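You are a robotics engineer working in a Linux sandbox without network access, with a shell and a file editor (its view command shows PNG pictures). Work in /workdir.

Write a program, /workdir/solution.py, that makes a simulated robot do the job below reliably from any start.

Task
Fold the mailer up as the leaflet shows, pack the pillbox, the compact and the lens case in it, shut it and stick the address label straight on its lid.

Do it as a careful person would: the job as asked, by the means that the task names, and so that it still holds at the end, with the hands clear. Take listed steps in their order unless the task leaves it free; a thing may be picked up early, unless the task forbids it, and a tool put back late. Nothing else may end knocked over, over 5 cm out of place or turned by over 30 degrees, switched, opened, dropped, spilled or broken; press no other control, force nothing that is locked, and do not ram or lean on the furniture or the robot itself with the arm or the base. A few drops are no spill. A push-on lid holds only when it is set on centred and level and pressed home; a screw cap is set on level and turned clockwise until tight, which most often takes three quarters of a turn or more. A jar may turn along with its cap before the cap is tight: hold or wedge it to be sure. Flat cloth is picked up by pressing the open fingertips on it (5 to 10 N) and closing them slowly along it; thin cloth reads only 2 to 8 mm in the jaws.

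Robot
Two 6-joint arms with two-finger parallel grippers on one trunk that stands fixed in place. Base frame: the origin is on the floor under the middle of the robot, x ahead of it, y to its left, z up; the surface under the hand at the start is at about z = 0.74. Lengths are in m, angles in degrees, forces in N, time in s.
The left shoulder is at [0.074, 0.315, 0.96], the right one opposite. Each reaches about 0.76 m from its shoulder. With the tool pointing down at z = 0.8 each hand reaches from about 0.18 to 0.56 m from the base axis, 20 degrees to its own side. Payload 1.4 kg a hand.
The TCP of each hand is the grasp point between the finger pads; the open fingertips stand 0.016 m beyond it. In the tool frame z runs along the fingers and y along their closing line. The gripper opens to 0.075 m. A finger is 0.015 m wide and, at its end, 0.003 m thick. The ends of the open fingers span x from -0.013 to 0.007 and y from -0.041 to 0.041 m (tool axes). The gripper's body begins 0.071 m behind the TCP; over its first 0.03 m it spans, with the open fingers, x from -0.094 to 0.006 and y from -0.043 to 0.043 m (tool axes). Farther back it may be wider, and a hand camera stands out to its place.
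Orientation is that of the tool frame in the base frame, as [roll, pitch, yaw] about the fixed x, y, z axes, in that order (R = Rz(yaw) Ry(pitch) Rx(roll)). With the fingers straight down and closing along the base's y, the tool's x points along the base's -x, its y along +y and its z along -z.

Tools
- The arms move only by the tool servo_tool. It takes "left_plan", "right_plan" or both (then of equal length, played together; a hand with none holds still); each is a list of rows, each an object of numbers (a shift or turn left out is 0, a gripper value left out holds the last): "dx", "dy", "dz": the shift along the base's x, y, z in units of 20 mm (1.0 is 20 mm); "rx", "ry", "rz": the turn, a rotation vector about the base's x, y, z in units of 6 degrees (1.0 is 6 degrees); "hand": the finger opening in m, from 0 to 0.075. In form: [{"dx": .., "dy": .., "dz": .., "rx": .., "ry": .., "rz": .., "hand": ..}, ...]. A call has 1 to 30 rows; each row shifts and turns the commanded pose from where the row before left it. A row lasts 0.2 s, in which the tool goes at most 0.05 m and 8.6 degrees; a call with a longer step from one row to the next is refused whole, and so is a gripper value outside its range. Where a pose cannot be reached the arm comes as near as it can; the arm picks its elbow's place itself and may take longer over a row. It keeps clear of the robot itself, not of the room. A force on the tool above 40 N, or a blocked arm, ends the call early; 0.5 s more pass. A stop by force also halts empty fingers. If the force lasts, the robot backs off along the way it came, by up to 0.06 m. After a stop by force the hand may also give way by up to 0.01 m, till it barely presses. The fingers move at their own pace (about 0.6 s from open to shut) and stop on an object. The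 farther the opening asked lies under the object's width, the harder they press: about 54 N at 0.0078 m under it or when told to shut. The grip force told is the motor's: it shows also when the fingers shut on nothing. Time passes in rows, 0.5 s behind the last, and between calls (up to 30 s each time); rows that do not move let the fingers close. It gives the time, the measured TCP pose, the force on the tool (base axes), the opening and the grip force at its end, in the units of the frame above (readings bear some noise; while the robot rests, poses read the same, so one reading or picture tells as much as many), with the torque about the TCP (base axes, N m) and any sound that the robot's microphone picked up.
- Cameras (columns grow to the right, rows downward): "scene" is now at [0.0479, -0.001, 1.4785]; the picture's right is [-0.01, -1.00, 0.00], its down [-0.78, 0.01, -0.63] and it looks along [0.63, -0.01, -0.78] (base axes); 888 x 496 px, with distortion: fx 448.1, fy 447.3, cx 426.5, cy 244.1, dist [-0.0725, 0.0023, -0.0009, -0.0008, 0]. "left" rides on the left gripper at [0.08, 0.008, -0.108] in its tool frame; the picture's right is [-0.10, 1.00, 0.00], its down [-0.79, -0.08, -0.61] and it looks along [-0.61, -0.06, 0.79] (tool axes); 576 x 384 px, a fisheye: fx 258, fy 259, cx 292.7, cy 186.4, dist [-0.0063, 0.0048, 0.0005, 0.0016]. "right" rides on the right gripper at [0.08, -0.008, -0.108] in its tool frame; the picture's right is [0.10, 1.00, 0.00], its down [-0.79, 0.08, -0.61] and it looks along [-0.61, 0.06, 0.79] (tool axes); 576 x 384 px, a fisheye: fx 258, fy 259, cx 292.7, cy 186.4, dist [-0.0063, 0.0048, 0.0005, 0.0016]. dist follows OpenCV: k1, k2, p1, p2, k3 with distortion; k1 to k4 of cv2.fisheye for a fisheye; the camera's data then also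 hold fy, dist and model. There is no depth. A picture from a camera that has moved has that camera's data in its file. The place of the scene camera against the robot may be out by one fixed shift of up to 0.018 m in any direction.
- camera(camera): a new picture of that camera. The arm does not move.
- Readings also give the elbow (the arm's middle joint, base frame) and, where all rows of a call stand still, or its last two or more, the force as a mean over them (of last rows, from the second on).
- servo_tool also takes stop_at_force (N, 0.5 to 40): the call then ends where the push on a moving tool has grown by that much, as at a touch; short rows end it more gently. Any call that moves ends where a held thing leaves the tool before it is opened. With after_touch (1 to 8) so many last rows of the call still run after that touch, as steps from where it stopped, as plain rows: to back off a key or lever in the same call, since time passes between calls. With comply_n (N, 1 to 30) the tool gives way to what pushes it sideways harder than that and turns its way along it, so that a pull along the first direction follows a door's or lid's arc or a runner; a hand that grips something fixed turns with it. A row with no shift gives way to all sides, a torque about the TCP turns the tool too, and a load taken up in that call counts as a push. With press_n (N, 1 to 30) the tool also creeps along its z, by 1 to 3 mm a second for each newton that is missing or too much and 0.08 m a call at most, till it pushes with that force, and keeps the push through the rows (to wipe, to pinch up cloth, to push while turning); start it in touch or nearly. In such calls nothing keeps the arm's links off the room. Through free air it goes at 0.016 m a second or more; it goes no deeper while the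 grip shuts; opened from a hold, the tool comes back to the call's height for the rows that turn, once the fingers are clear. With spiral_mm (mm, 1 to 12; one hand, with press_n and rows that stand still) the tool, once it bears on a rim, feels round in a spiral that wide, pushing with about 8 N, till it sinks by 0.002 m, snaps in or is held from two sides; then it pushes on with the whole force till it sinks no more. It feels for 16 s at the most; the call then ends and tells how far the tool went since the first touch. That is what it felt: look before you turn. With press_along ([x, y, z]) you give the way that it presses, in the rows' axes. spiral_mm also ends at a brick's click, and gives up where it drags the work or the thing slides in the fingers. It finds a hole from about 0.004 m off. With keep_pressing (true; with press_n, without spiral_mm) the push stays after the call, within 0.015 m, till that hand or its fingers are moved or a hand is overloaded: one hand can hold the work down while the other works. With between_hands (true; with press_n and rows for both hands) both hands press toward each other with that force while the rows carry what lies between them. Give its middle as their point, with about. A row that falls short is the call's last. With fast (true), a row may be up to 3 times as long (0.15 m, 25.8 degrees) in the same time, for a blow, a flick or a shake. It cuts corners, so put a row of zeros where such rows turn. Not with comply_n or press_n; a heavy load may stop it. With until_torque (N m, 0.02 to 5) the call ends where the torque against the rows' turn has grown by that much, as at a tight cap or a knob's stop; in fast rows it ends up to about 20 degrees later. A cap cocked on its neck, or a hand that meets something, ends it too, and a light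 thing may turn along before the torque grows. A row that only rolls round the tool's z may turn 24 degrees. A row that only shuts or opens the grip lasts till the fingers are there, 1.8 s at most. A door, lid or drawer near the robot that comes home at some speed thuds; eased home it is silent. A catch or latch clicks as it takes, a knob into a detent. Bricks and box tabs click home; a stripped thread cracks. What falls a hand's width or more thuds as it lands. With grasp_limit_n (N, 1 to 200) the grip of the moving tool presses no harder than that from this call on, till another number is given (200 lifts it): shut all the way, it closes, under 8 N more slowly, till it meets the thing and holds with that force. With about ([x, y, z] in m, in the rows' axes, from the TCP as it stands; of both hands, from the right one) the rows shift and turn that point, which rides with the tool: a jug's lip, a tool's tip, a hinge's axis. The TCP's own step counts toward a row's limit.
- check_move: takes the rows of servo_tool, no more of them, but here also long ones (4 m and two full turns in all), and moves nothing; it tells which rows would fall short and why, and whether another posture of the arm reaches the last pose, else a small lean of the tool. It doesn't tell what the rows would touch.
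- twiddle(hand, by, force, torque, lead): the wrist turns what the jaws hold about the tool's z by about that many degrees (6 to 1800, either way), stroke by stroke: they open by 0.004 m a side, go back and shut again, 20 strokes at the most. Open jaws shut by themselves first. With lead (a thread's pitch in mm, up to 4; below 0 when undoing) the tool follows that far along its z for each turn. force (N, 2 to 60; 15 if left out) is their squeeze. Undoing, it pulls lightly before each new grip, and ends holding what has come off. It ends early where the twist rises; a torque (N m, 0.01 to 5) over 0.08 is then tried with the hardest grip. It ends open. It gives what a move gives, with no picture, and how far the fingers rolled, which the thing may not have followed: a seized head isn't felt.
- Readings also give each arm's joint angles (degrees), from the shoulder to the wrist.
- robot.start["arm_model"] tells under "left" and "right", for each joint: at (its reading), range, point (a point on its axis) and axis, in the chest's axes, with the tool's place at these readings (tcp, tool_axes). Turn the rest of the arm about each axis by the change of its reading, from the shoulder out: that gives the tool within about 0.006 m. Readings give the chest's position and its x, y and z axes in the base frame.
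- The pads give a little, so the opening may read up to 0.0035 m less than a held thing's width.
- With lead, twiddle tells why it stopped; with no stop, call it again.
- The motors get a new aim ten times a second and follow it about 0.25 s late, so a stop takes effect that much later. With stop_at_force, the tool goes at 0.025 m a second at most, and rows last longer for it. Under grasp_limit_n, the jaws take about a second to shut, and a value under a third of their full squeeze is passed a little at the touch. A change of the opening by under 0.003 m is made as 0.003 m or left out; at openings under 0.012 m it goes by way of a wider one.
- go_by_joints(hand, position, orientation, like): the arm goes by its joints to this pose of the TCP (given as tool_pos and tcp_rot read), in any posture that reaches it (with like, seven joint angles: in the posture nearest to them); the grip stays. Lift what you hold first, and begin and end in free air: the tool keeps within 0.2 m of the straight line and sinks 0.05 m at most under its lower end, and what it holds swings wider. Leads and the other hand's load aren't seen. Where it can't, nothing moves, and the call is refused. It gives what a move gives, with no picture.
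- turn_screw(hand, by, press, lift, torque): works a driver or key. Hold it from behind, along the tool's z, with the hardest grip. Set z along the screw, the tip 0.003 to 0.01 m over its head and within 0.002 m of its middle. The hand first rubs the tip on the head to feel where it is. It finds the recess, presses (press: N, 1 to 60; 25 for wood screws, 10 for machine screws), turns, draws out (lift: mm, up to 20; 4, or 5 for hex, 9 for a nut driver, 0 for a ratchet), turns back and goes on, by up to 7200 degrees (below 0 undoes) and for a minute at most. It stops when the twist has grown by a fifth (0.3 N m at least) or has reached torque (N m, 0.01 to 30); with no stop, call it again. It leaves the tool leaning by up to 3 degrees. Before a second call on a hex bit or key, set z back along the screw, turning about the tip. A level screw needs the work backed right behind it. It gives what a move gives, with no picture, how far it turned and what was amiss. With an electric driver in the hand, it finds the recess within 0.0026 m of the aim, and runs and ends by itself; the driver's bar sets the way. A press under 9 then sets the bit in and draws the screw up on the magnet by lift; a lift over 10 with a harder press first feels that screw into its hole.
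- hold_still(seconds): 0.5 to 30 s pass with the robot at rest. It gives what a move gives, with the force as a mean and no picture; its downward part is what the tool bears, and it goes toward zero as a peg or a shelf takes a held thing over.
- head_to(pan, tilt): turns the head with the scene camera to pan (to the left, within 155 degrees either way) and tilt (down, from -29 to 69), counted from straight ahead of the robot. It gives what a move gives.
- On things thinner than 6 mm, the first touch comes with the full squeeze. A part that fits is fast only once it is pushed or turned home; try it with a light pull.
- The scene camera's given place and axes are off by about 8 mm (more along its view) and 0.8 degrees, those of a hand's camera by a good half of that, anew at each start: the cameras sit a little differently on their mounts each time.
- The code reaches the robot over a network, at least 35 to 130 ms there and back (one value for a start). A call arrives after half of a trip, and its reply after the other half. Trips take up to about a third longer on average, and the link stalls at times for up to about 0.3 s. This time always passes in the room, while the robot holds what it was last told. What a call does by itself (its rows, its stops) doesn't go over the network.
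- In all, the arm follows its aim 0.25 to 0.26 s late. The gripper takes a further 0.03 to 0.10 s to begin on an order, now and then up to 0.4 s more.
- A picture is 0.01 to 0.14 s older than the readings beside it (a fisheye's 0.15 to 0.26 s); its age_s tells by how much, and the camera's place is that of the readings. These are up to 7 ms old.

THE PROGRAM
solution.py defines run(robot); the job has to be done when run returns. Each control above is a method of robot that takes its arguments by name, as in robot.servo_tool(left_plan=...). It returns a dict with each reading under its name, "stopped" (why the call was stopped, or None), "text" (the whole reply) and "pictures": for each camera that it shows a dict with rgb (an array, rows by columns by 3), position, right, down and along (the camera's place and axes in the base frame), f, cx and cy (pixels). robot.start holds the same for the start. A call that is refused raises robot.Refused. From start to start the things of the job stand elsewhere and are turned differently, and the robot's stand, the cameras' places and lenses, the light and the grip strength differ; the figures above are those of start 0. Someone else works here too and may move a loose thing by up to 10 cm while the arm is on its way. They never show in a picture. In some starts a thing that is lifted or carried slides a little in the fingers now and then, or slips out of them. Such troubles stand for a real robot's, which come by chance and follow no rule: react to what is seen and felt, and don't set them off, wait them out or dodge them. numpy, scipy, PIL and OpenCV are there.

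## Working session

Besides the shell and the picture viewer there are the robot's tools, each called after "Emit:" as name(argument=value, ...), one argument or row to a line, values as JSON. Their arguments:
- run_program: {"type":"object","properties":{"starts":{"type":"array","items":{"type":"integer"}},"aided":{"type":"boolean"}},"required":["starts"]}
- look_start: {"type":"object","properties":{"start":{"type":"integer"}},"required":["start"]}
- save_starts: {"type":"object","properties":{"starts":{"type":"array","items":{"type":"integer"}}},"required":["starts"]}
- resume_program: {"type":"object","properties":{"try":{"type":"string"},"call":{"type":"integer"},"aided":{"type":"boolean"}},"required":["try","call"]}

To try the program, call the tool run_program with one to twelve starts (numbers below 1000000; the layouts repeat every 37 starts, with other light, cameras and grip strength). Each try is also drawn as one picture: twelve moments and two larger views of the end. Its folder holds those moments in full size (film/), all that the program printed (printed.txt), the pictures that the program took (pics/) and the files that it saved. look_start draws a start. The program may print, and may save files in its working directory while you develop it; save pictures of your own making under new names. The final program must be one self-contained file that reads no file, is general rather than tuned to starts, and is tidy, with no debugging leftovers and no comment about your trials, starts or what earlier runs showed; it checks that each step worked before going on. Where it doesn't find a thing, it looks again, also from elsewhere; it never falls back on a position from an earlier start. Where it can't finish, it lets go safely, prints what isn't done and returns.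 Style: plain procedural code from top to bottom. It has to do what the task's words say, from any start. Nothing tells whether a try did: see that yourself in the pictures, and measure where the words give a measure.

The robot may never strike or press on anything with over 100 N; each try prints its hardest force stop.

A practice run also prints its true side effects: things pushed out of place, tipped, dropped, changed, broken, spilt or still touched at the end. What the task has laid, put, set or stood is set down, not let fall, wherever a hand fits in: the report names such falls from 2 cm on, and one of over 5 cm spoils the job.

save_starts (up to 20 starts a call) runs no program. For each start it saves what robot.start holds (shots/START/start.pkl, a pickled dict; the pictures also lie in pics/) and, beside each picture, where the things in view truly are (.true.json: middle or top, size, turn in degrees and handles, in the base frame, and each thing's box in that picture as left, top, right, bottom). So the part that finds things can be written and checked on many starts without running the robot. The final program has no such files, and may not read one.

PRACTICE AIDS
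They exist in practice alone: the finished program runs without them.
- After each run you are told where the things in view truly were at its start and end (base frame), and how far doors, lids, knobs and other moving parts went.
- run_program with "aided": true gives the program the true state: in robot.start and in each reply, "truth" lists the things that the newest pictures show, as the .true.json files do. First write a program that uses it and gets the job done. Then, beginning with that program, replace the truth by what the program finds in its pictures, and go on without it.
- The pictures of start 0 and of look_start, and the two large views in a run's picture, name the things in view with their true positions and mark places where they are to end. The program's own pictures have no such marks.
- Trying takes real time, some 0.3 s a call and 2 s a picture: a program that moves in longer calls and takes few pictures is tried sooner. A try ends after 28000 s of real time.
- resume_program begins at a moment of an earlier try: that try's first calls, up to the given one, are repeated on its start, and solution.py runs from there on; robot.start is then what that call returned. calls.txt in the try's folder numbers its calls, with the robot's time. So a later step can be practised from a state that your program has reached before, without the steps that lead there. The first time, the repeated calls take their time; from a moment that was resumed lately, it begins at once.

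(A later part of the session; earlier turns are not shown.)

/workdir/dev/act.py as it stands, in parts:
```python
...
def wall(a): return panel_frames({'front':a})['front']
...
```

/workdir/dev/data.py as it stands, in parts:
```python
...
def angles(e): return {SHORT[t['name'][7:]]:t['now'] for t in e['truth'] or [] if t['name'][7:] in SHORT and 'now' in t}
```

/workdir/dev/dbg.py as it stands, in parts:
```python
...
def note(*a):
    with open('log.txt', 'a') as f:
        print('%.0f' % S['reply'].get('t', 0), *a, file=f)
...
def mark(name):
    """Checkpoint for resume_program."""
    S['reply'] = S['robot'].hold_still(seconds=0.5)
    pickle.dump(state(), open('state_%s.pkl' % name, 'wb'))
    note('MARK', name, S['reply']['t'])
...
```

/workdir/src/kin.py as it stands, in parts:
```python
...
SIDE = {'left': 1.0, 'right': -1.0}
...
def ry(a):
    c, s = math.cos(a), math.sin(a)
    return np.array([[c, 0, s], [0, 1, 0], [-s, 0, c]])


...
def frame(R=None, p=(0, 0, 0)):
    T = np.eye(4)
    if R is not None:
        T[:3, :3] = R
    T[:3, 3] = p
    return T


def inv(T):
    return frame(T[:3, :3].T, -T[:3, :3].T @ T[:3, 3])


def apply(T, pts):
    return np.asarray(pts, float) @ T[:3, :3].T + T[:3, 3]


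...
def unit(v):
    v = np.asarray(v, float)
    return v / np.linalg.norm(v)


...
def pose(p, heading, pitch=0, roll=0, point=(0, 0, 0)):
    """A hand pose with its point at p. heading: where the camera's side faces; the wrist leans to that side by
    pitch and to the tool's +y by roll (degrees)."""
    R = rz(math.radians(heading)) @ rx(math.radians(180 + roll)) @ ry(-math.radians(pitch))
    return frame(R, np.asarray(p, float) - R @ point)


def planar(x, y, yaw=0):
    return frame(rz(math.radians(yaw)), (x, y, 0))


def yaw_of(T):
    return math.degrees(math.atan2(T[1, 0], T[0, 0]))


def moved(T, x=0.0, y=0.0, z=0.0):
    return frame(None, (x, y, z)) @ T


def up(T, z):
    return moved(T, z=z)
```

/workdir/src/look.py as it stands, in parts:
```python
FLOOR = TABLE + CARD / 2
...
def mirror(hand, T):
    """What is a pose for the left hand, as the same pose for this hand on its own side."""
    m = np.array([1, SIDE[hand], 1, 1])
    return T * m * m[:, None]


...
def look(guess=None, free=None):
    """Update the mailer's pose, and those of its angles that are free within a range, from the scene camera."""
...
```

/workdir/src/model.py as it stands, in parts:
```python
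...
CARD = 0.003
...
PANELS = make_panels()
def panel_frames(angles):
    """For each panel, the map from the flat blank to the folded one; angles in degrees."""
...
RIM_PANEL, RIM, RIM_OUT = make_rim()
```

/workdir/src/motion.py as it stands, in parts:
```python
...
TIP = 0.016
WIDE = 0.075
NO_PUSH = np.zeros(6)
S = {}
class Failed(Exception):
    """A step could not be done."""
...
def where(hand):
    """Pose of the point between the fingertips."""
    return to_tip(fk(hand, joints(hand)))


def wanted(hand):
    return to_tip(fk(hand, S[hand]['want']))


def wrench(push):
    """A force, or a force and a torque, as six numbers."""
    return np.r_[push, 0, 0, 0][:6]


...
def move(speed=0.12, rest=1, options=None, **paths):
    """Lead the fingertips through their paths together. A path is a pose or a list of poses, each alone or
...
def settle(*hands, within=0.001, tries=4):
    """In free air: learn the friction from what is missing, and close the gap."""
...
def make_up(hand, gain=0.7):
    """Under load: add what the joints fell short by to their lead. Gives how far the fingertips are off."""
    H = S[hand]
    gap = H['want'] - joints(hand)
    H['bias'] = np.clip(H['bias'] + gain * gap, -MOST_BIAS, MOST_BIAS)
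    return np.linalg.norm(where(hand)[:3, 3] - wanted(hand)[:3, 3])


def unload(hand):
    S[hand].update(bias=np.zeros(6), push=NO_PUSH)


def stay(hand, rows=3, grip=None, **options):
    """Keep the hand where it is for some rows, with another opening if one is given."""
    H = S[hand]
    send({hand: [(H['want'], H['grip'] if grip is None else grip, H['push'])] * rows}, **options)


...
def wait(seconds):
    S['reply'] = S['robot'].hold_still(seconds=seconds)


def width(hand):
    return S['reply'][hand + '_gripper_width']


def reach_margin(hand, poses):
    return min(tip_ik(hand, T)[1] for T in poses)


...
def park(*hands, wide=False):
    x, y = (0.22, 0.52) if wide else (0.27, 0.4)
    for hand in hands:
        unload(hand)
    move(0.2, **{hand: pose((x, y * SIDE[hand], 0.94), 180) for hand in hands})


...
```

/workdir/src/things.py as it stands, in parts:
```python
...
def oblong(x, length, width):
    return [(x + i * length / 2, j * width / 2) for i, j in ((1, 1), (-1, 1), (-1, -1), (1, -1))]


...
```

```bash
cd /workdir; cat > src/erect.py <<'E'


OTHER = {'left': 'right', 'right': 'left'}
WALL = 0.063
# A flap that is pried off the table: its crease (x across it, toward the floor), which way round the hand stands
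# to it, and the hand's pitch.
FRONT = planar(-0.0565, 0.04), -1, 38
INNER = planar(0, 0.158, -90), 1, 27


def in_base(hand, key, B):
    """A key is a pose or (pose, opening, push) in the axes B, as the left hand would play it."""
    T, grip, push = (key + (None,) * 2)[:3] if isinstance(key, tuple) else (key, None, None)
    if push is not None:
        s = SIDE[hand]
        push = ((wrench(push) * (1, s, 1, s, 1, s)).reshape(2, 3) @ B[:3, :3].T).ravel()
    return None if T is None else B @ mirror(hand, T), grip, push


def play(hand, keys, speed=0.06, rest=1, **options):
    """Lead the hand through keys in the mailer's axes."""
    move(speed, rest, options, **{hand: [in_base(hand, key, S['box']) for key in keys]})


def strain(hand, keys, speed=0.06, gain=0.7):
    """Play keys under load, a call each, making up for what the hand falls short by."""
    for key in keys:
        play(hand, [key], speed)
        make_up(hand, gain)


def approach(hand, keys):
    play(hand, keys, 0.15)
    settle(hand)


def local(hand):
    return mirror(hand, inv(S['box']) @ where(hand))


def panel(name, **angles):
    """Frame of a panel, of the left one where there are two, at these angles."""
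    def full(part):
        return part if part in PANELS else 'left ' + part.replace('_', ' ')
    return panel_frames({full(part): a for part, a in angles.items()})[full(name)]


def hold(hand, T, force=18, high=0.08):
    """Press the shut fingertips on the card."""
    approach(hand, [(up(T, high), 0.0), up(T, 0.016)])
    play(hand, [T, (None, None, (0, 0, -force))], 0.03)


def lift_off(hand, high=0.09):
    unload(hand)
    move(**{hand: [up(wanted(hand), 0.01), up(wanted(hand), high)]})


def jaws(flap, x, z, roll=0, y=0):
    """The hand across a flap's crease, with the point y of its closing line at x and z."""
    crease, way, pitch = flap
    return crease @ pose((x, 0, z), -90 * way, pitch, way * roll, (0.005, -way * y, 0))


def pry(hand, flap, strokes):
    """One fingertip holds the card down at the crease, while the other presses on the flap's edge and rolls it up."""
    crease, way, _ = flap
    inward, x = crease[:3, 0], 0.0075
    for stroke in range(strokes):
        play(hand, [jaws(flap, x, 0.01, 2, WIDE / 2)], 0.12)
        settle(hand, tries=3)
        play(hand, [jaws(flap, x, 0.002, 2, WIDE / 2)], 0.02)
        play(hand, [(None, None, 1.5 * inward + (0, 0, -10)), (None, None, 3 * inward + (0, 0, -22))], rest=2)
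        stay(hand, 1, 0.042, grasp_limit_n=13)
        gap = width(hand)
        x = apply(inv(crease) @ local(hand), (0.005, -way * gap / 2, 0))[0]
        note('squeezed', gap, '%.1f' % (x * 1000))  #dev
        play(hand, [(jaws(flap, x, 0.002, roll, gap / 2), None, inward + (0, 0, -22)) for roll in (-5, -15, -28, -36, -43)], rest=6)
        play(hand, [(jaws(flap, x, 0.002, -43, WIDE / 2), WIDE, (0, 0, -10))], 0.12, grasp_limit_n=200)
        x = 0.004
        play(hand, [(jaws(flap, x, 0.008, -38, WIDE / 2), None, NO_PUSH), jaws(flap, x, 0.011, -20, WIDE / 2)], 0.12)
    play(hand, [jaws(flap, x, 0.1, -5, WIDE / 2)], 0.15)


def pry_up(hand, flap, name, enough):
    """Pry at a flat flap until it stays up by enough degrees to be gripped."""
    for _ in range(5):
        if S['angles'].get(name, 0) >= enough:
            return
        play(hand, [(jaws(flap, 0.0075, 0.1, 2, WIDE / 2), WIDE), jaws(flap, 0.0075, 0.04, 2, WIDE / 2)], 0.15)
        if flap is FRONT and has_moved():
            lift_off(hand)
            raise Failed('the mailer was moved')
        pry(hand, flap, 2 if S['angles'].get(name, 0) < 12 else 1)
        park(hand)
        look({name: 28}, {name: (-3, 60)})
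    if S['angles'][name] < enough - 6:
        raise Failed('a flap would not come up')


def take(hand, flap, angle, slack=0.0, push=NO_PUSH):
    """Shut the jaws on a slanting flap, raising it upright as they shut."""
    deep = min(0.026, WALL * math.sin(math.radians(angle)) - 0.002)
    keys = []
    for a in np.radians(np.linspace(min(angle, 80), 90, 7)):
        gap = min(deep / math.tan(a) + CARD / math.sin(a) + slack, WIDE - 0.004) * (a < 1.57)
        keys.append((jaws(flap, -WALL * math.cos(a) - 0.0015, WALL * math.sin(a) - deep, 0, -gap / 2), gap, push))
    T, gap, _ = keys[0]
    T, gap = moved(T, *flap[0][:3, 0] * -0.003), min(gap + 0.012, WIDE)
    approach(hand, [(up(T, 0.08), gap), up(T, 0.004)])
    play(hand, keys, 0.05, 3)
    if not 0.0008 < width(hand) < 0.006:
        raise Failed('a flap was missed')


def outside(points, T, length, width):
    """How far the nearest of the points is from an oblong."""
    d = np.abs(apply(inv(T), points)[..., :2]) - (length / 2, width / 2)
    return np.min(np.linalg.norm(np.maximum(d, 0), axis=-1) + np.minimum(d.max(-1), 0))


def room(points):
    """How far the points are from the board, and from the feeder."""
    return outside(points, S['board'], 0.13, 0.25), outside(points, S['label'] @ planar(0.025, 0), 0.145, 0.12)


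def work_place():
    """The y at which the mailer and the hands have most room between the board and the feeder."""
    def merit(y):
        blank = np.concatenate([RIM + (x, y, 0) for x in (0.365, 0.42)])
        fingers = room(np.array([(0.42 + x, y + side, 0) for x in (-0.02, 0.02) for side in (-0.235, 0.235)]))[0]
        hands = room(np.array([(0.42 + x, y + side, 0) for x in np.arange(-0.1, 0.11, 0.02) for side in (-0.26, 0.26)]))[1]
        return min(*room(blank), fingers, hands, 0.03) - 0.2 * abs(y)
    return max(np.arange(-0.07, 0.071, 0.005), key=merit)


def slide_path(hand, grasp, x, y):
    """Poses that take the mailer to a place, square to the robot, clear of other things and within reach."""
    start, end = np.array([*S['box'][:2, 3], yaw_of(S['box'])]), np.array([x, y, 0])
    farthest = max(apply(S['box'], RIM)[:, 0].max(), 0.73)

    def path(shares):
        via = start + (end - start) * shares
        return [up(planar(*p), FLOOR) for p in [*np.linspace(start, via, 6)[1:], *np.linspace(via, end, 6)[1:]]]

    def merit(shares):
        points = np.concatenate([apply(B, RIM[::3]) for B in path(shares)])
        reach = reach_margin(hand, [B @ mirror(hand, grasp) for B in path(shares)])
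        return min(*room(points), farthest + 0.015 - points[:, 0].max(), 0.015, reach - 0.05) - 0.002 * np.ptp(shares)
    return path(max(itertools.product((0.5, 0, 1), repeat=3), key=merit))


def front_hand():
    """The hand that best reaches the front wall where the blank lies."""
    def merit(hand):
        poses = [S['box'] @ mirror(hand, jaws(FRONT, 0.005, z, roll, WIDE / 2)) for z in (0, 0.1) for roll in (2, -43)]
        behind = min(apply(T, [(0.08, 0, -0.125), (-0.044, 0, -0.2)])[:, 0].min() for T in poses)
        return min(reach_margin(hand, poses), 4 * (behind - 0.19))
    note('front hand', ['%.2f' % merit(hand) for hand in SIDE])  #dev
    return max(SIDE, key=merit)


def grasp_on_front(hand):
    """The hand's pose on the front wall, as it would be on the flat blank."""
    T = local(hand)
    angle = math.degrees(math.atan2(T[0, 1], T[2, 1]))
    look({'front': angle})
    x, y, _ = (inv(panel('front', front=angle)) @ local(hand))[:3, 3]
    note('grasp %.1f %.1f at %.1f' % (x * 1000, y * 1000, angle), width(hand))  #dev
    if width(hand) < 0.0008 or not -0.112 < x < -0.07 or abs(y) > 0.075:
        raise Failed('the front wall has slipped from the fingers')
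    return pose((x, y, 0), 90, FRONT[2], -90)


def lift_key(grasp, floor, front, lift=0, twist=0, along=0):
    """The front wall in the hand, at an angle to the floor, which is itself tilted up about the back crease."""
    tilt = planar(0.0565, 0) @ frame(ry(math.radians(floor))) @ planar(-0.0565, 0)
    T = tilt @ panel('front', front=front) @ grasp
    force = tilt[:3, :3] @ (along, 0, lift)
    return T, None, np.r_[force, np.cross(apply(tilt, (-0.0565, 0.02, 0)) - apply(T, (0, 0, -TIP)), force) + (0, twist, 0)]


def slide(hand, grasp, x, y):
    """Slide the mailer along the table by its front wall. Gives the grasp as it is then."""
    unload(hand)
    key = lift_key(grasp, 0, 78)
    path = slide_path(hand, key[0], x, y)
    move(0.08, **{hand: [in_base(hand, key, B) for B in [S['box']] + path]})
    settle(hand, tries=2)
    S['box'] = path[-1]
    return grasp_on_front(hand)


def fold_back():
    """Crease the back wall: one hand holds the lid down, the other turns the floor up and over by the front wall."""
    hand = front_hand()
    other, y = OTHER[hand], work_place()
    note('work place', y, hand)  #dev
    pry_up(hand, FRONT, 'front', 26)
    mark('front')  #dev
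    take(hand, FRONT, S['angles']['front'], push=(0, 0, -2.5, 0, 0.2, 0))
    grasp = slide(hand, grasp_on_front(hand), 0.365, y)

    def keys(*rows):
        return [lift_key(grasp, *row) for row in rows]

    if S['angles'].get('back', 0) < 25:
        hold(other, pose((0.092, 0.05, 0.002), 80, 42))
        play(hand, keys((5, 72, 1), (20, 58, 2, -0.1), (40, 42, 2.7, -0.15), (60, 28, 3, -0.17), (74, 20, 3.2, -0.17)), 0.07, 4)
        play(hand, keys((55, 35, 1.5, -0.1), (36, 50, 0, 0, 2)), 0.08)
        lift_off(other, 0.02)
    else:
        play(hand, keys((20, 62), (S['angles']['back'], 50, 0, 0, 2)), 0.08)
        play(other, [(pose((0.2, 0.25, 0.06), 110, 40), 0.0)], 0.15)
    hold(other, pose((0.243, 0.055, 0.002), 110, 40), 15, 0.02)
    strain(hand, keys((55, 40, 2, -0.08, 4), (76, 22, 3.2, -0.15, 5), (100, -6, 4, -0.2, 5), (120, -26, 4.2, -0.22, 4),
                      *[(143, -46, 4.5, -0.22, 4)] * 3))
    wait(4)
    unload(hand)
    play(hand, keys((120, -26, 2, -0.15, 3), (100, -6, 1, -0.1, 2), (80, 18, 0, -0.05, 1)), 0.08)
    lift_off(other, 0.02)
    play(other, [pose((0.2, 0.25, 0.04), 110, 40), pose((0.0, 0.32, 0.15), 140, 10)], 0.15)
    park(other)
    play(hand, keys((50, 45), (25, 62), (0, 78)), 0.08)
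    look({'back': 65, 'front': 78}, {'back': (20, 95)})
    grasp = slide(hand, grasp_on_front(hand), 0.42, y)
    strain(hand, keys((0, 100, -2.5, 0.22), (0, 122, -2.5, 0.22)))
    unload(hand)
    play(hand, keys((0, 100), (0, 80)) + [(None, 0.04)], rest=3)
    lift_off(hand)
    park(hand)
    look({'front': 68}, {'back': (20, 95), 'front': (35, 100)})
    if S['angles']['back'] < 48:
        raise Failed('the back wall does not stay up')


def fold_front(hand='right'):
    """Press the front wall over onto the floor, so that it springs back to upright."""
    def key(angle, force):
        a = math.radians(min(180 - angle, max(22, 165 - angle)))
        return (pose(apply(panel('front', front=angle), (-0.0985, 0.04, -0.002)), 90, 36, 0, (0.005, -0.015, 0)), 0.03,
                (force * math.sin(a), 0, -force * math.cos(a)))

    hold(OTHER[hand], pose((0.028, 0.055, 0.002), 90, 32), 20)
    edge = -0.0565 - WALL * max(math.cos(math.radians(S['angles']['front'])), 0.05)
    T = pose((edge - 0.009, 0.04, 0.04), 90, 36, 0, (0.005, -0.015, 0))
    approach(hand, [(up(T, 0.07), 0.03), T])
    play(hand, [key(90, 1), key(110, 3), key(130, 5), key(142, 8)], 0.05)
    for row in ((150, 13), (158, 17), (164, 19)):
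        play(hand, [key(*row)], 0.03, 6)
    wait(3)
    play(hand, [key(angle, 0) for angle in (150, 120, 95, 80)], 0.12)
    lift_off(hand, 0.06)
    lift_off(OTHER[hand])
    park('left', 'right')
    ears = [hand + ' front ear' for hand in SIDE]
    look({'front': 93, **dict.fromkeys(ears, -42)}, {'front': (72, 115), 'back': (40, 95), **dict.fromkeys(ears, (-65, 15))})
    if S['angles']['front'] < 82:
        raise Failed('the front wall does not stay up')


def ear_keys(which, wall):
    """The way to an ear, the push that bends it far in, and the way back."""
    def at(ear, along, heading, pitch, roll, force=0.0, out=0.034):
        F = panel(which + '_ear', **{which: wall, which + '_ear': ear})
        p = apply(F, ((0.0565 + along) * (1 if which == 'back' else -1), 0.085 + out, -0.006))
        return pose(p, -heading, pitch, roll, (0.002, 0, 0)), 0.0, F[:3, 2] * force

    if which == 'front':
        start = pose((-0.118, 0.116, 0.014), -115, 0, 16)
        to = [(up(start, 0.09), 0.0), start]
        push = ((0, 0.014, 115, 0, 26, 0.5), (45, 0.013, 140, 0, 25, 1), (90, 0.014, 170, 8, 26, 1.4),
                (120, 0.015, 185, 6, 24, 1.6), (140, 0.014, 185, 2, 20, 1.7), (162, 0.013, 185, 0, 15, 1.8))
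        back = ((135, 0.016, 185, 4, 20), (110, 0.018, 180, 8, 20), (72, 0.03, 175, 12, 20))
    else:
        to = [(pose((0.1, 0.18, 0.11), 180, 15, 45), 0.0), pose((0.105, 0.145, 0.06), 180, 7, 45), pose((0.09, 0.128, 0.012), 180, 2, 45)]
        push = ((0, 0.016, 180, 0, 45, 0.5, 0.041), (25, 0.014, 180, 5, 42, 1, 0.04), (55, 0.012, 180, 18, 35, 1.1, 0.038),
                (90, 0.012, 180, 30, 22, 1.2), (120, 0.012, 180, 38, 20, 1.3), (140, 0.012, 180, 40, 20, 1.5),
                (162, 0.012, 180, 42, 15, 1.7))
        back = ((135, 0.012, 180, 40, 20), (110, 0.012, 180, 38, 20), (72, 0.025, 180, 30, 25))
    return to, [at(*row) for row in push], [at(*row) for row in back]


def fold_ears(hand):
    """Bend both ears of one side in, while the other hand holds the floor down."""
    ears = {which: '%s %s ear' % (hand, which) for which in ('back', 'front')}
    hold(OTHER[hand], pose((0.005, 0.035, 0.002), 180, 15, 15), 18, 0.11)
    for which, name in ears.items():
        if S['angles'].get(name, 0) < 70:
            to, push, back = ear_keys(which, min(90, S['angles'][which]))
            approach(hand, to)
            play(hand, push, rest=3)
            make_up(hand)
            stay(hand, 8)
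            unload(hand)
            play(hand, back + [up(back[-1][0], 0.1)], 0.12)
    lift_off(OTHER[hand], 0.11)
    park('left', 'right')
    look(dict.fromkeys(ears.values(), 88), {**dict.fromkeys(ears.values(), (-50, 120)), 'back': (40, 95), 'front': (72, 110)})
    if min(S['angles'][name] for name in ears.values()) < 70:
        raise Failed('an ear does not stay in')


def span(P, Q, heading, pitch):
    """The pose and the opening that put the fingertips at P (the tool's -y) and Q."""
    y, x = unit(Q - P), pose((0, 0, 0), heading)[:3, 0]
    x = unit(x - y * (x @ y))
    R = np.c_[x, y, np.cross(x, y)] @ ry(-math.radians(pitch))
    return frame(R, (P + Q) / 2 - R @ (0.005, 0, 0)), np.linalg.norm(Q - P)


def on_ear(wall, grip=0.0, force=0, ear=90):
    return pose(apply(panel('back_ear', back=wall, back_ear=ear), (0.0825, 0.119, 0)), 180, wall - 55), grip, (0, 0, -force)


def on_side(z, grip=None, force=0):
    """The jaws astride the double side wall; the gripper's body bears on the strip along its top."""
    T, F = pose((0.028, 0.0845, z), 180, 46), np.array((0, 0, -force))
    return T, grip, np.r_[F, np.cross(T[:3, :3] @ (0.006, 0, -0.071), F)]


def raise_side(hand):
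    """Take the inner wall and crease the outer one by it."""
    def key(outer, slant, force):
        F = panel('inner', outer=outer, inner=slant - outer) @ inv(panel('inner', inner=90))
        return F @ jaws(INNER, 0, WALL - 0.026), None, panel('outer', outer=outer)[:3, 2] * force

    take(hand, INNER, S['angles'][hand + ' inner'], 0.012)
    play(hand, [key(15, 92, 2.5), key(35, 96, 2.5), key(60, 100, 2), key(88, 105, 2), key(70, 102, 0.5), key(52, 95, 0)], rest=2)
    stay(hand, 3, 0.04)
    lift_off(hand, 0.045)


def roll_side(hand):
    """With a fingertip on each wall, roll the inner one over the ears and press its tabs into the floor."""
    def start(outer, top, inner, roll, grip, force, out):
        F = panel('inner', outer=outer, top=top, inner=inner)
        return pose(apply(F, (0, 0.158 + out, -0.003)), 180, 30, roll, (0.005, -grip / 2, 0)), grip, F[:3, 2] * force

    def vee(outer, top, inner, x, pitch, on_inner, on_outer, force=2.5):
        F, G = panel('inner', outer=outer, top=top, inner=inner), panel('outer', outer=outer)
        T, grip = span(apply(F, (x, 0.158 + on_inner, -0.0015)), apply(G, (x, 0.088 + on_outer, -0.0015)), 180, pitch)
        return T, grip, F[:3, 2] * 2.5 + G[:3, 2] * force

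    T = pose((0, 0.165, 0.085), 180, 28, 38, (0.005, -0.03, 0))
    approach(hand, [(up(T, 0.04), 0.06), T])
    play(hand, [start(66, 2, 50, 42, 0.06, 2, 0.035), start(74, 5, 68, 46, 0.056, 2.7, 0.033),
                vee(88, 9, 78, 0.003, 32, 0.033, 0.043, 1.5), vee(91, 10, 100, 0.008, 36, 0.035, 0.038),
                vee(90, 10, 120, 0.014, 40, 0.036, 0.036), vee(90, 10, 140, 0.022, 44, 0.036, 0.036),
                on_side(0.028, 0.017), on_side(0.024, 0.0135)], 0.05, 4)
    stay(hand, 4, 0.0102)
    note('narrow', width(hand), S['reply'][hand + '_grip_force'])  #dev
    clicks = S['heard']
    for force in (8, 15, 22, 26):
        if force < 25 or S['heard'] == clicks:
            play(hand, [on_side(0.02, None, force)], 0.02, 3)


def leave_side(hand):
    play(hand, [on_side(0.024, None, 0)], 0.02, 3)
    stay(hand, 2, 0.025)
    play(hand, [moved(on_side(0.024)[0], -0.03, 0, 0.07)], 0.12)


def look_at_side(hand):
    walls = [hand + part for part in (' outer', ' top', ' inner', ' front ear', ' back ear')]
    look({**dict.fromkeys(walls, 90), 'back': 89, 'front': 89}, {walls[0]: (30, 93), walls[1]: (0, 95), 'back': (55, 93), 'lid': (-15, 10)})
    if S['angles'][walls[0]] < 84 or S['angles'][walls[1]] < 65:
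        raise Failed('the %s side wall has not locked' % hand)


def fold_first_side(hand):
    """The other hand holds the back wall upright by its own ear, and the mailer down with it."""
    other = OTHER[hand]
    key = on_ear(S['angles']['back'] + 2, 0.03, 0, S['angles'][other + ' back ear'])
    approach(other, [(moved(key[0], -0.03, 0, 0.07), 0.03), key])
    stay(other, 3, 0.0)
    if not 0.0008 < width(other) < 0.006:
        raise Failed('an ear was missed')
    play(other, [on_ear(75, force=2), on_ear(88, force=6), on_ear(92, force=12)], 0.05, 3)
    look({'back': 90, other + ' back ear': 90})
    raise_side(hand)
    roll_side(hand)
    play(hand, [on_side(0.02, None, 16)], 0.02, 2)
    play(other, [on_ear(90)], 0.03, 3)
    stay(other, 3, 0.025)
    play(other, [moved(on_ear(90)[0], -0.03, 0, 0.08)], 0.12)
    leave_side(hand)
    park('left', 'right')
    look_at_side(hand)


def fold_second_side(hand):
    hold(OTHER[hand], pose((-0.008, 0.03, 0.002), 180, 23, 6))
    raise_side(hand)
    roll_side(hand)
    leave_side(hand)
    lift_off(OTHER[hand])
    park('left', 'right')
    look_at_side(hand)
E
cat >> src/look.py <<'E'


def has_moved():
    """Whether the mailer lies elsewhere than it did; the arms may hide much of it."""
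    B = S['box']
    if look() > 0.006 or abs(yaw_of(inv(B) @ S['box'])) > 2.5:
        return True
    S['box'] = B
    return False
E
```

```text
(no output)
```

```bash
cd /workdir; ls; ls -la src dev; wc -l src/*.py
```

```text
__pycache__
dev
pics
runs
shots
solution.py
src
start0
dev:
total 528
drwxr-xr-x 2 agent agent   4096 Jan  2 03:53 .
drwxr-xr-x 9 agent agent   4096 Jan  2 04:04 ..
-rw-r--r-- 1 agent agent   3907 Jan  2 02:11 act.py
-rw-r--r-- 1 agent agent    155 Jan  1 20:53 b.sh
-rw-r--r-- 1 agent agent   1801 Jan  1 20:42 cam.py
-rw-r--r-- 1 agent agent   7271 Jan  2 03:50 card.py
-rw-r--r-- 1 agent agent    587 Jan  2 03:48 data.py
-rw-r--r-- 1 agent agent   1878 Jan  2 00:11 dbg.py
-rw-r--r-- 1 agent agent   2288 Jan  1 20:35 exp1.py
-rw-r--r-- 1 agent agent   1209 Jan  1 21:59 exp10.py
-rw-r--r-- 1 agent agent   1977 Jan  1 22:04 exp11.py
-rw-r--r-- 1 agent agent   2380 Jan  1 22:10 exp12.py
-rw-r--r-- 1 agent agent   1590 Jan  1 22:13 exp13.py
-rw-r--r-- 1 agent agent   3343 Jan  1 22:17 exp14.py
-rw-r--r-- 1 agent agent   3570 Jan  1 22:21 exp15.py
-rw-r--r-- 1 agent agent   1520 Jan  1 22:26 exp16.py
-rw-r--r-- 1 agent agent   2206 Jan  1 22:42 exp17.py
-rw-r--r-- 1 agent agent   1997 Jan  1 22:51 exp18.py
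-rw-r--r-- 1 agent agent   1276 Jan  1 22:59 exp19.py
-rw-r--r-- 1 agent agent   1473 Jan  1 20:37 exp2.py
-rw-r--r-- 1 agent agent    733 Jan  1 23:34 exp20.py
-rw-r--r-- 1 agent agent   1110 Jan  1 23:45 exp21.py
-rw-r--r-- 1 agent agent   1482 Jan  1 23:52 exp22.py
-rw-r--r-- 1 agent agent   1314 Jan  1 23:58 exp23.py
-rw-r--r-- 1 agent agent   1295 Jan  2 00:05 exp24.py
-rw-r--r-- 1 agent agent   1160 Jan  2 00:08 exp25.py
-rw-r--r-- 1 agent agent    815 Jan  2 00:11 exp26.py
-rw-r--r-- 1 agent agent    844 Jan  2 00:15 exp27.py
-rw-r--r-- 1 agent agent   1314 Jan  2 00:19 exp28.py
-rw-r--r-- 1 agent agent   1117 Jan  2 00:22 exp29.py
-rw-r--r-- 1 agent agent    776 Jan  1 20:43 exp3.py
-rw-r--r-- 1 agent agent   1936 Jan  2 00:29 exp30.py
-rw-r--r-- 1 agent agent   1051 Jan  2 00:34 exp31.py
-rw-r--r-- 1 agent agent    741 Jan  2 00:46 exp32.py
-rw-r--r-- 1 agent agent   1320 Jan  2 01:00 exp33.py
-rw-r--r-- 1 agent agent   1604 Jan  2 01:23 exp34.py
-rw-r--r-- 1 agent agent   1650 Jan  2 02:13 exp35.py
-rw-r--r-- 1 agent agent    739 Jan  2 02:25 exp36.py
-rw-r--r-- 1 agent agent    658 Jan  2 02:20 exp37.py
-rw-r--r-- 1 agent agent    720 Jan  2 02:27 exp38.py
-rw-r--r-- 1 agent agent   1528 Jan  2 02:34 exp39.py
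-rw-r--r-- 1 agent agent   1187 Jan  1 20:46 exp4.py
-rw-r--r-- 1 agent agent   1667 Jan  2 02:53 exp40.py
-rw-r--r-- 1 agent agent    802 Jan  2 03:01 exp41.py
-rw-r--r-- 1 agent agent   1119 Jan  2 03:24 exp42.py
-rw-r--r-- 1 agent agent   1064 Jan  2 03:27 exp43.py
-rw-r--r-- 1 agent agent    528 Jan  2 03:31 exp44.py
-rw-r--r-- 1 agent agent   1271 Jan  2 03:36 exp45.py
-rw-r--r-- 1 agent agent   1505 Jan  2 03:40 exp46.py
-rw-r--r-- 1 agent agent    172 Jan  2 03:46 exp47.py
-rw-r--r-- 1 agent agent   2610 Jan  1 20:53 exp5.py
-rw-r--r-- 1 agent agent   1226 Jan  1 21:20 exp6.py
-rw-r--r-- 1 agent agent   1537 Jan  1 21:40 exp7.py
-rw-r--r-- 1 agent agent   1523 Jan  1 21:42 exp8.py
-rw-r--r-- 1 agent agent   1432 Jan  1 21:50 exp9.py
-rw-r--r-- 1 agent agent    458 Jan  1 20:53 fake.py
-rw-r--r-- 1 agent agent   3758 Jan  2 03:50 flat.py
-rw-r--r-- 1 agent agent   4288 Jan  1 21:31 geo.py
-rw-r--r-- 1 agent agent   3555 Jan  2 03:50 kin.py
-rw-r--r-- 1 agent agent    158 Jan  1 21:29 l.sh
-rw-r--r-- 1 agent agent    180 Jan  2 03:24 last.sh
-rw-r--r-- 1 agent agent 118994 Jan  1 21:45 lay.pkl
-rw-r--r-- 1 agent agent   4421 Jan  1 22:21 lib.py
-rw-r--r-- 1 agent agent   3590 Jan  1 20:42 model.py
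-rw-r--r-- 1 agent agent    761 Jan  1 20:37 mont.py
-rw-r--r-- 1 agent agent   8324 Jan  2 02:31 motion.py
-rw-r--r-- 1 agent agent   1123 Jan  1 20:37 motion0.py
-rw-r--r-- 1 agent agent   8631 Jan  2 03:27 paths.py
-rw-r--r-- 1 agent agent    986 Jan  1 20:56 show.py
-rw-r--r-- 1 agent agent   1576 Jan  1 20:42 t1.py
-rw-r--r-- 1 agent agent   1553 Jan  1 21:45 t10.py
-rw-r--r-- 1 agent agent    813 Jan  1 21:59 t11.py
-rw-r--r-- 1 agent agent   1267 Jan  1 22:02 t12.py
-rw-r--r-- 1 agent agent    652 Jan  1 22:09 t13.py
-rw-r--r-- 1 agent agent    631 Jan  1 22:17 t14.py
-rw-r--r-- 1 agent agent   1071 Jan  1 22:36 t15.py
-rw-r--r-- 1 agent agent   1223 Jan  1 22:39 t16.py
-rw-r--r-- 1 agent agent    913 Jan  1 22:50 t17.py
-rw-r--r-- 1 agent agent   1573 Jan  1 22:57 t18.py
-rw-r--r-- 1 agent agent   1620 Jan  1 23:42 t19.py
-rw-r--r-- 1 agent agent   2992 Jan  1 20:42 t2.py
-rw-r--r-- 1 agent agent   1007 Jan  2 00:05 t20.py
-rw-r--r-- 1 agent agent    808 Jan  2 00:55 t21.py
-rw-r--r-- 1 agent agent    434 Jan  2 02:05 t22.py
-rw-r--r-- 1 agent agent    891 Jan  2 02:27 t23.py
-rw-r--r-- 1 agent agent   1011 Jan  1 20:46 t3.py
-rw-r--r-- 1 agent agent    858 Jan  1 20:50 t4.py
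-rw-r--r-- 1 agent agent   1820 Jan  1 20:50 t5.py
-rw-r--r-- 1 agent agent    848 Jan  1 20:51 t6.py
-rw-r--r-- 1 agent agent    627 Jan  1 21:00 t7.py
-rw-r--r-- 1 agent agent    238 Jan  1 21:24 t8.py
-rw-r--r-- 1 agent agent    544 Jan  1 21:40 t9.py
-rw-r--r-- 1 agent agent   3421 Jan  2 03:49 tc.py
-rw-r--r-- 1 agent agent    455 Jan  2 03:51 tf.py
-rw-r--r-- 1 agent agent   3688 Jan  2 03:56 things.py
-rw-r--r-- 1 agent agent   1311 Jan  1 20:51 tips.py

src:
total 80
drwxr-xr-x 2 agent agent  4096 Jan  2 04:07 .
drwxr-xr-x 9 agent agent  4096 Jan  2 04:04 ..
-rw-r--r-- 1 agent agent  1801 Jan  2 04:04 cam.py
-rw-r--r-- 1 agent agent  7301 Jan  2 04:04 card.py
-rw-r--r-- 1 agent agent 18536 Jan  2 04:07 erect.py
-rw-r--r-- 1 agent agent  3594 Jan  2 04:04 flat.py
-rw-r--r-- 1 agent agent  3977 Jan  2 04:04 kin.py
-rw-r--r-- 1 agent agent  4865 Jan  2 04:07 look.py
-rw-r--r-- 1 agent agent  3590 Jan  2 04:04 model.py
-rw-r--r-- 1 agent agent  9251 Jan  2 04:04 motion.py
-rw-r--r-- 1 agent agent  3617 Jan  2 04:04 things.py
-rw-r--r-- 1 agent agent  1311 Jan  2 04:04 tips.py
   53 src/cam.py
  139 src/card.py
  400 src/erect.py
   72 src/flat.py
  142 src/kin.py
  112 src/look.py
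   78 src/model.py
  237 src/motion.py
   64 src/things.py
   27 src/tips.py
 1324 total
```

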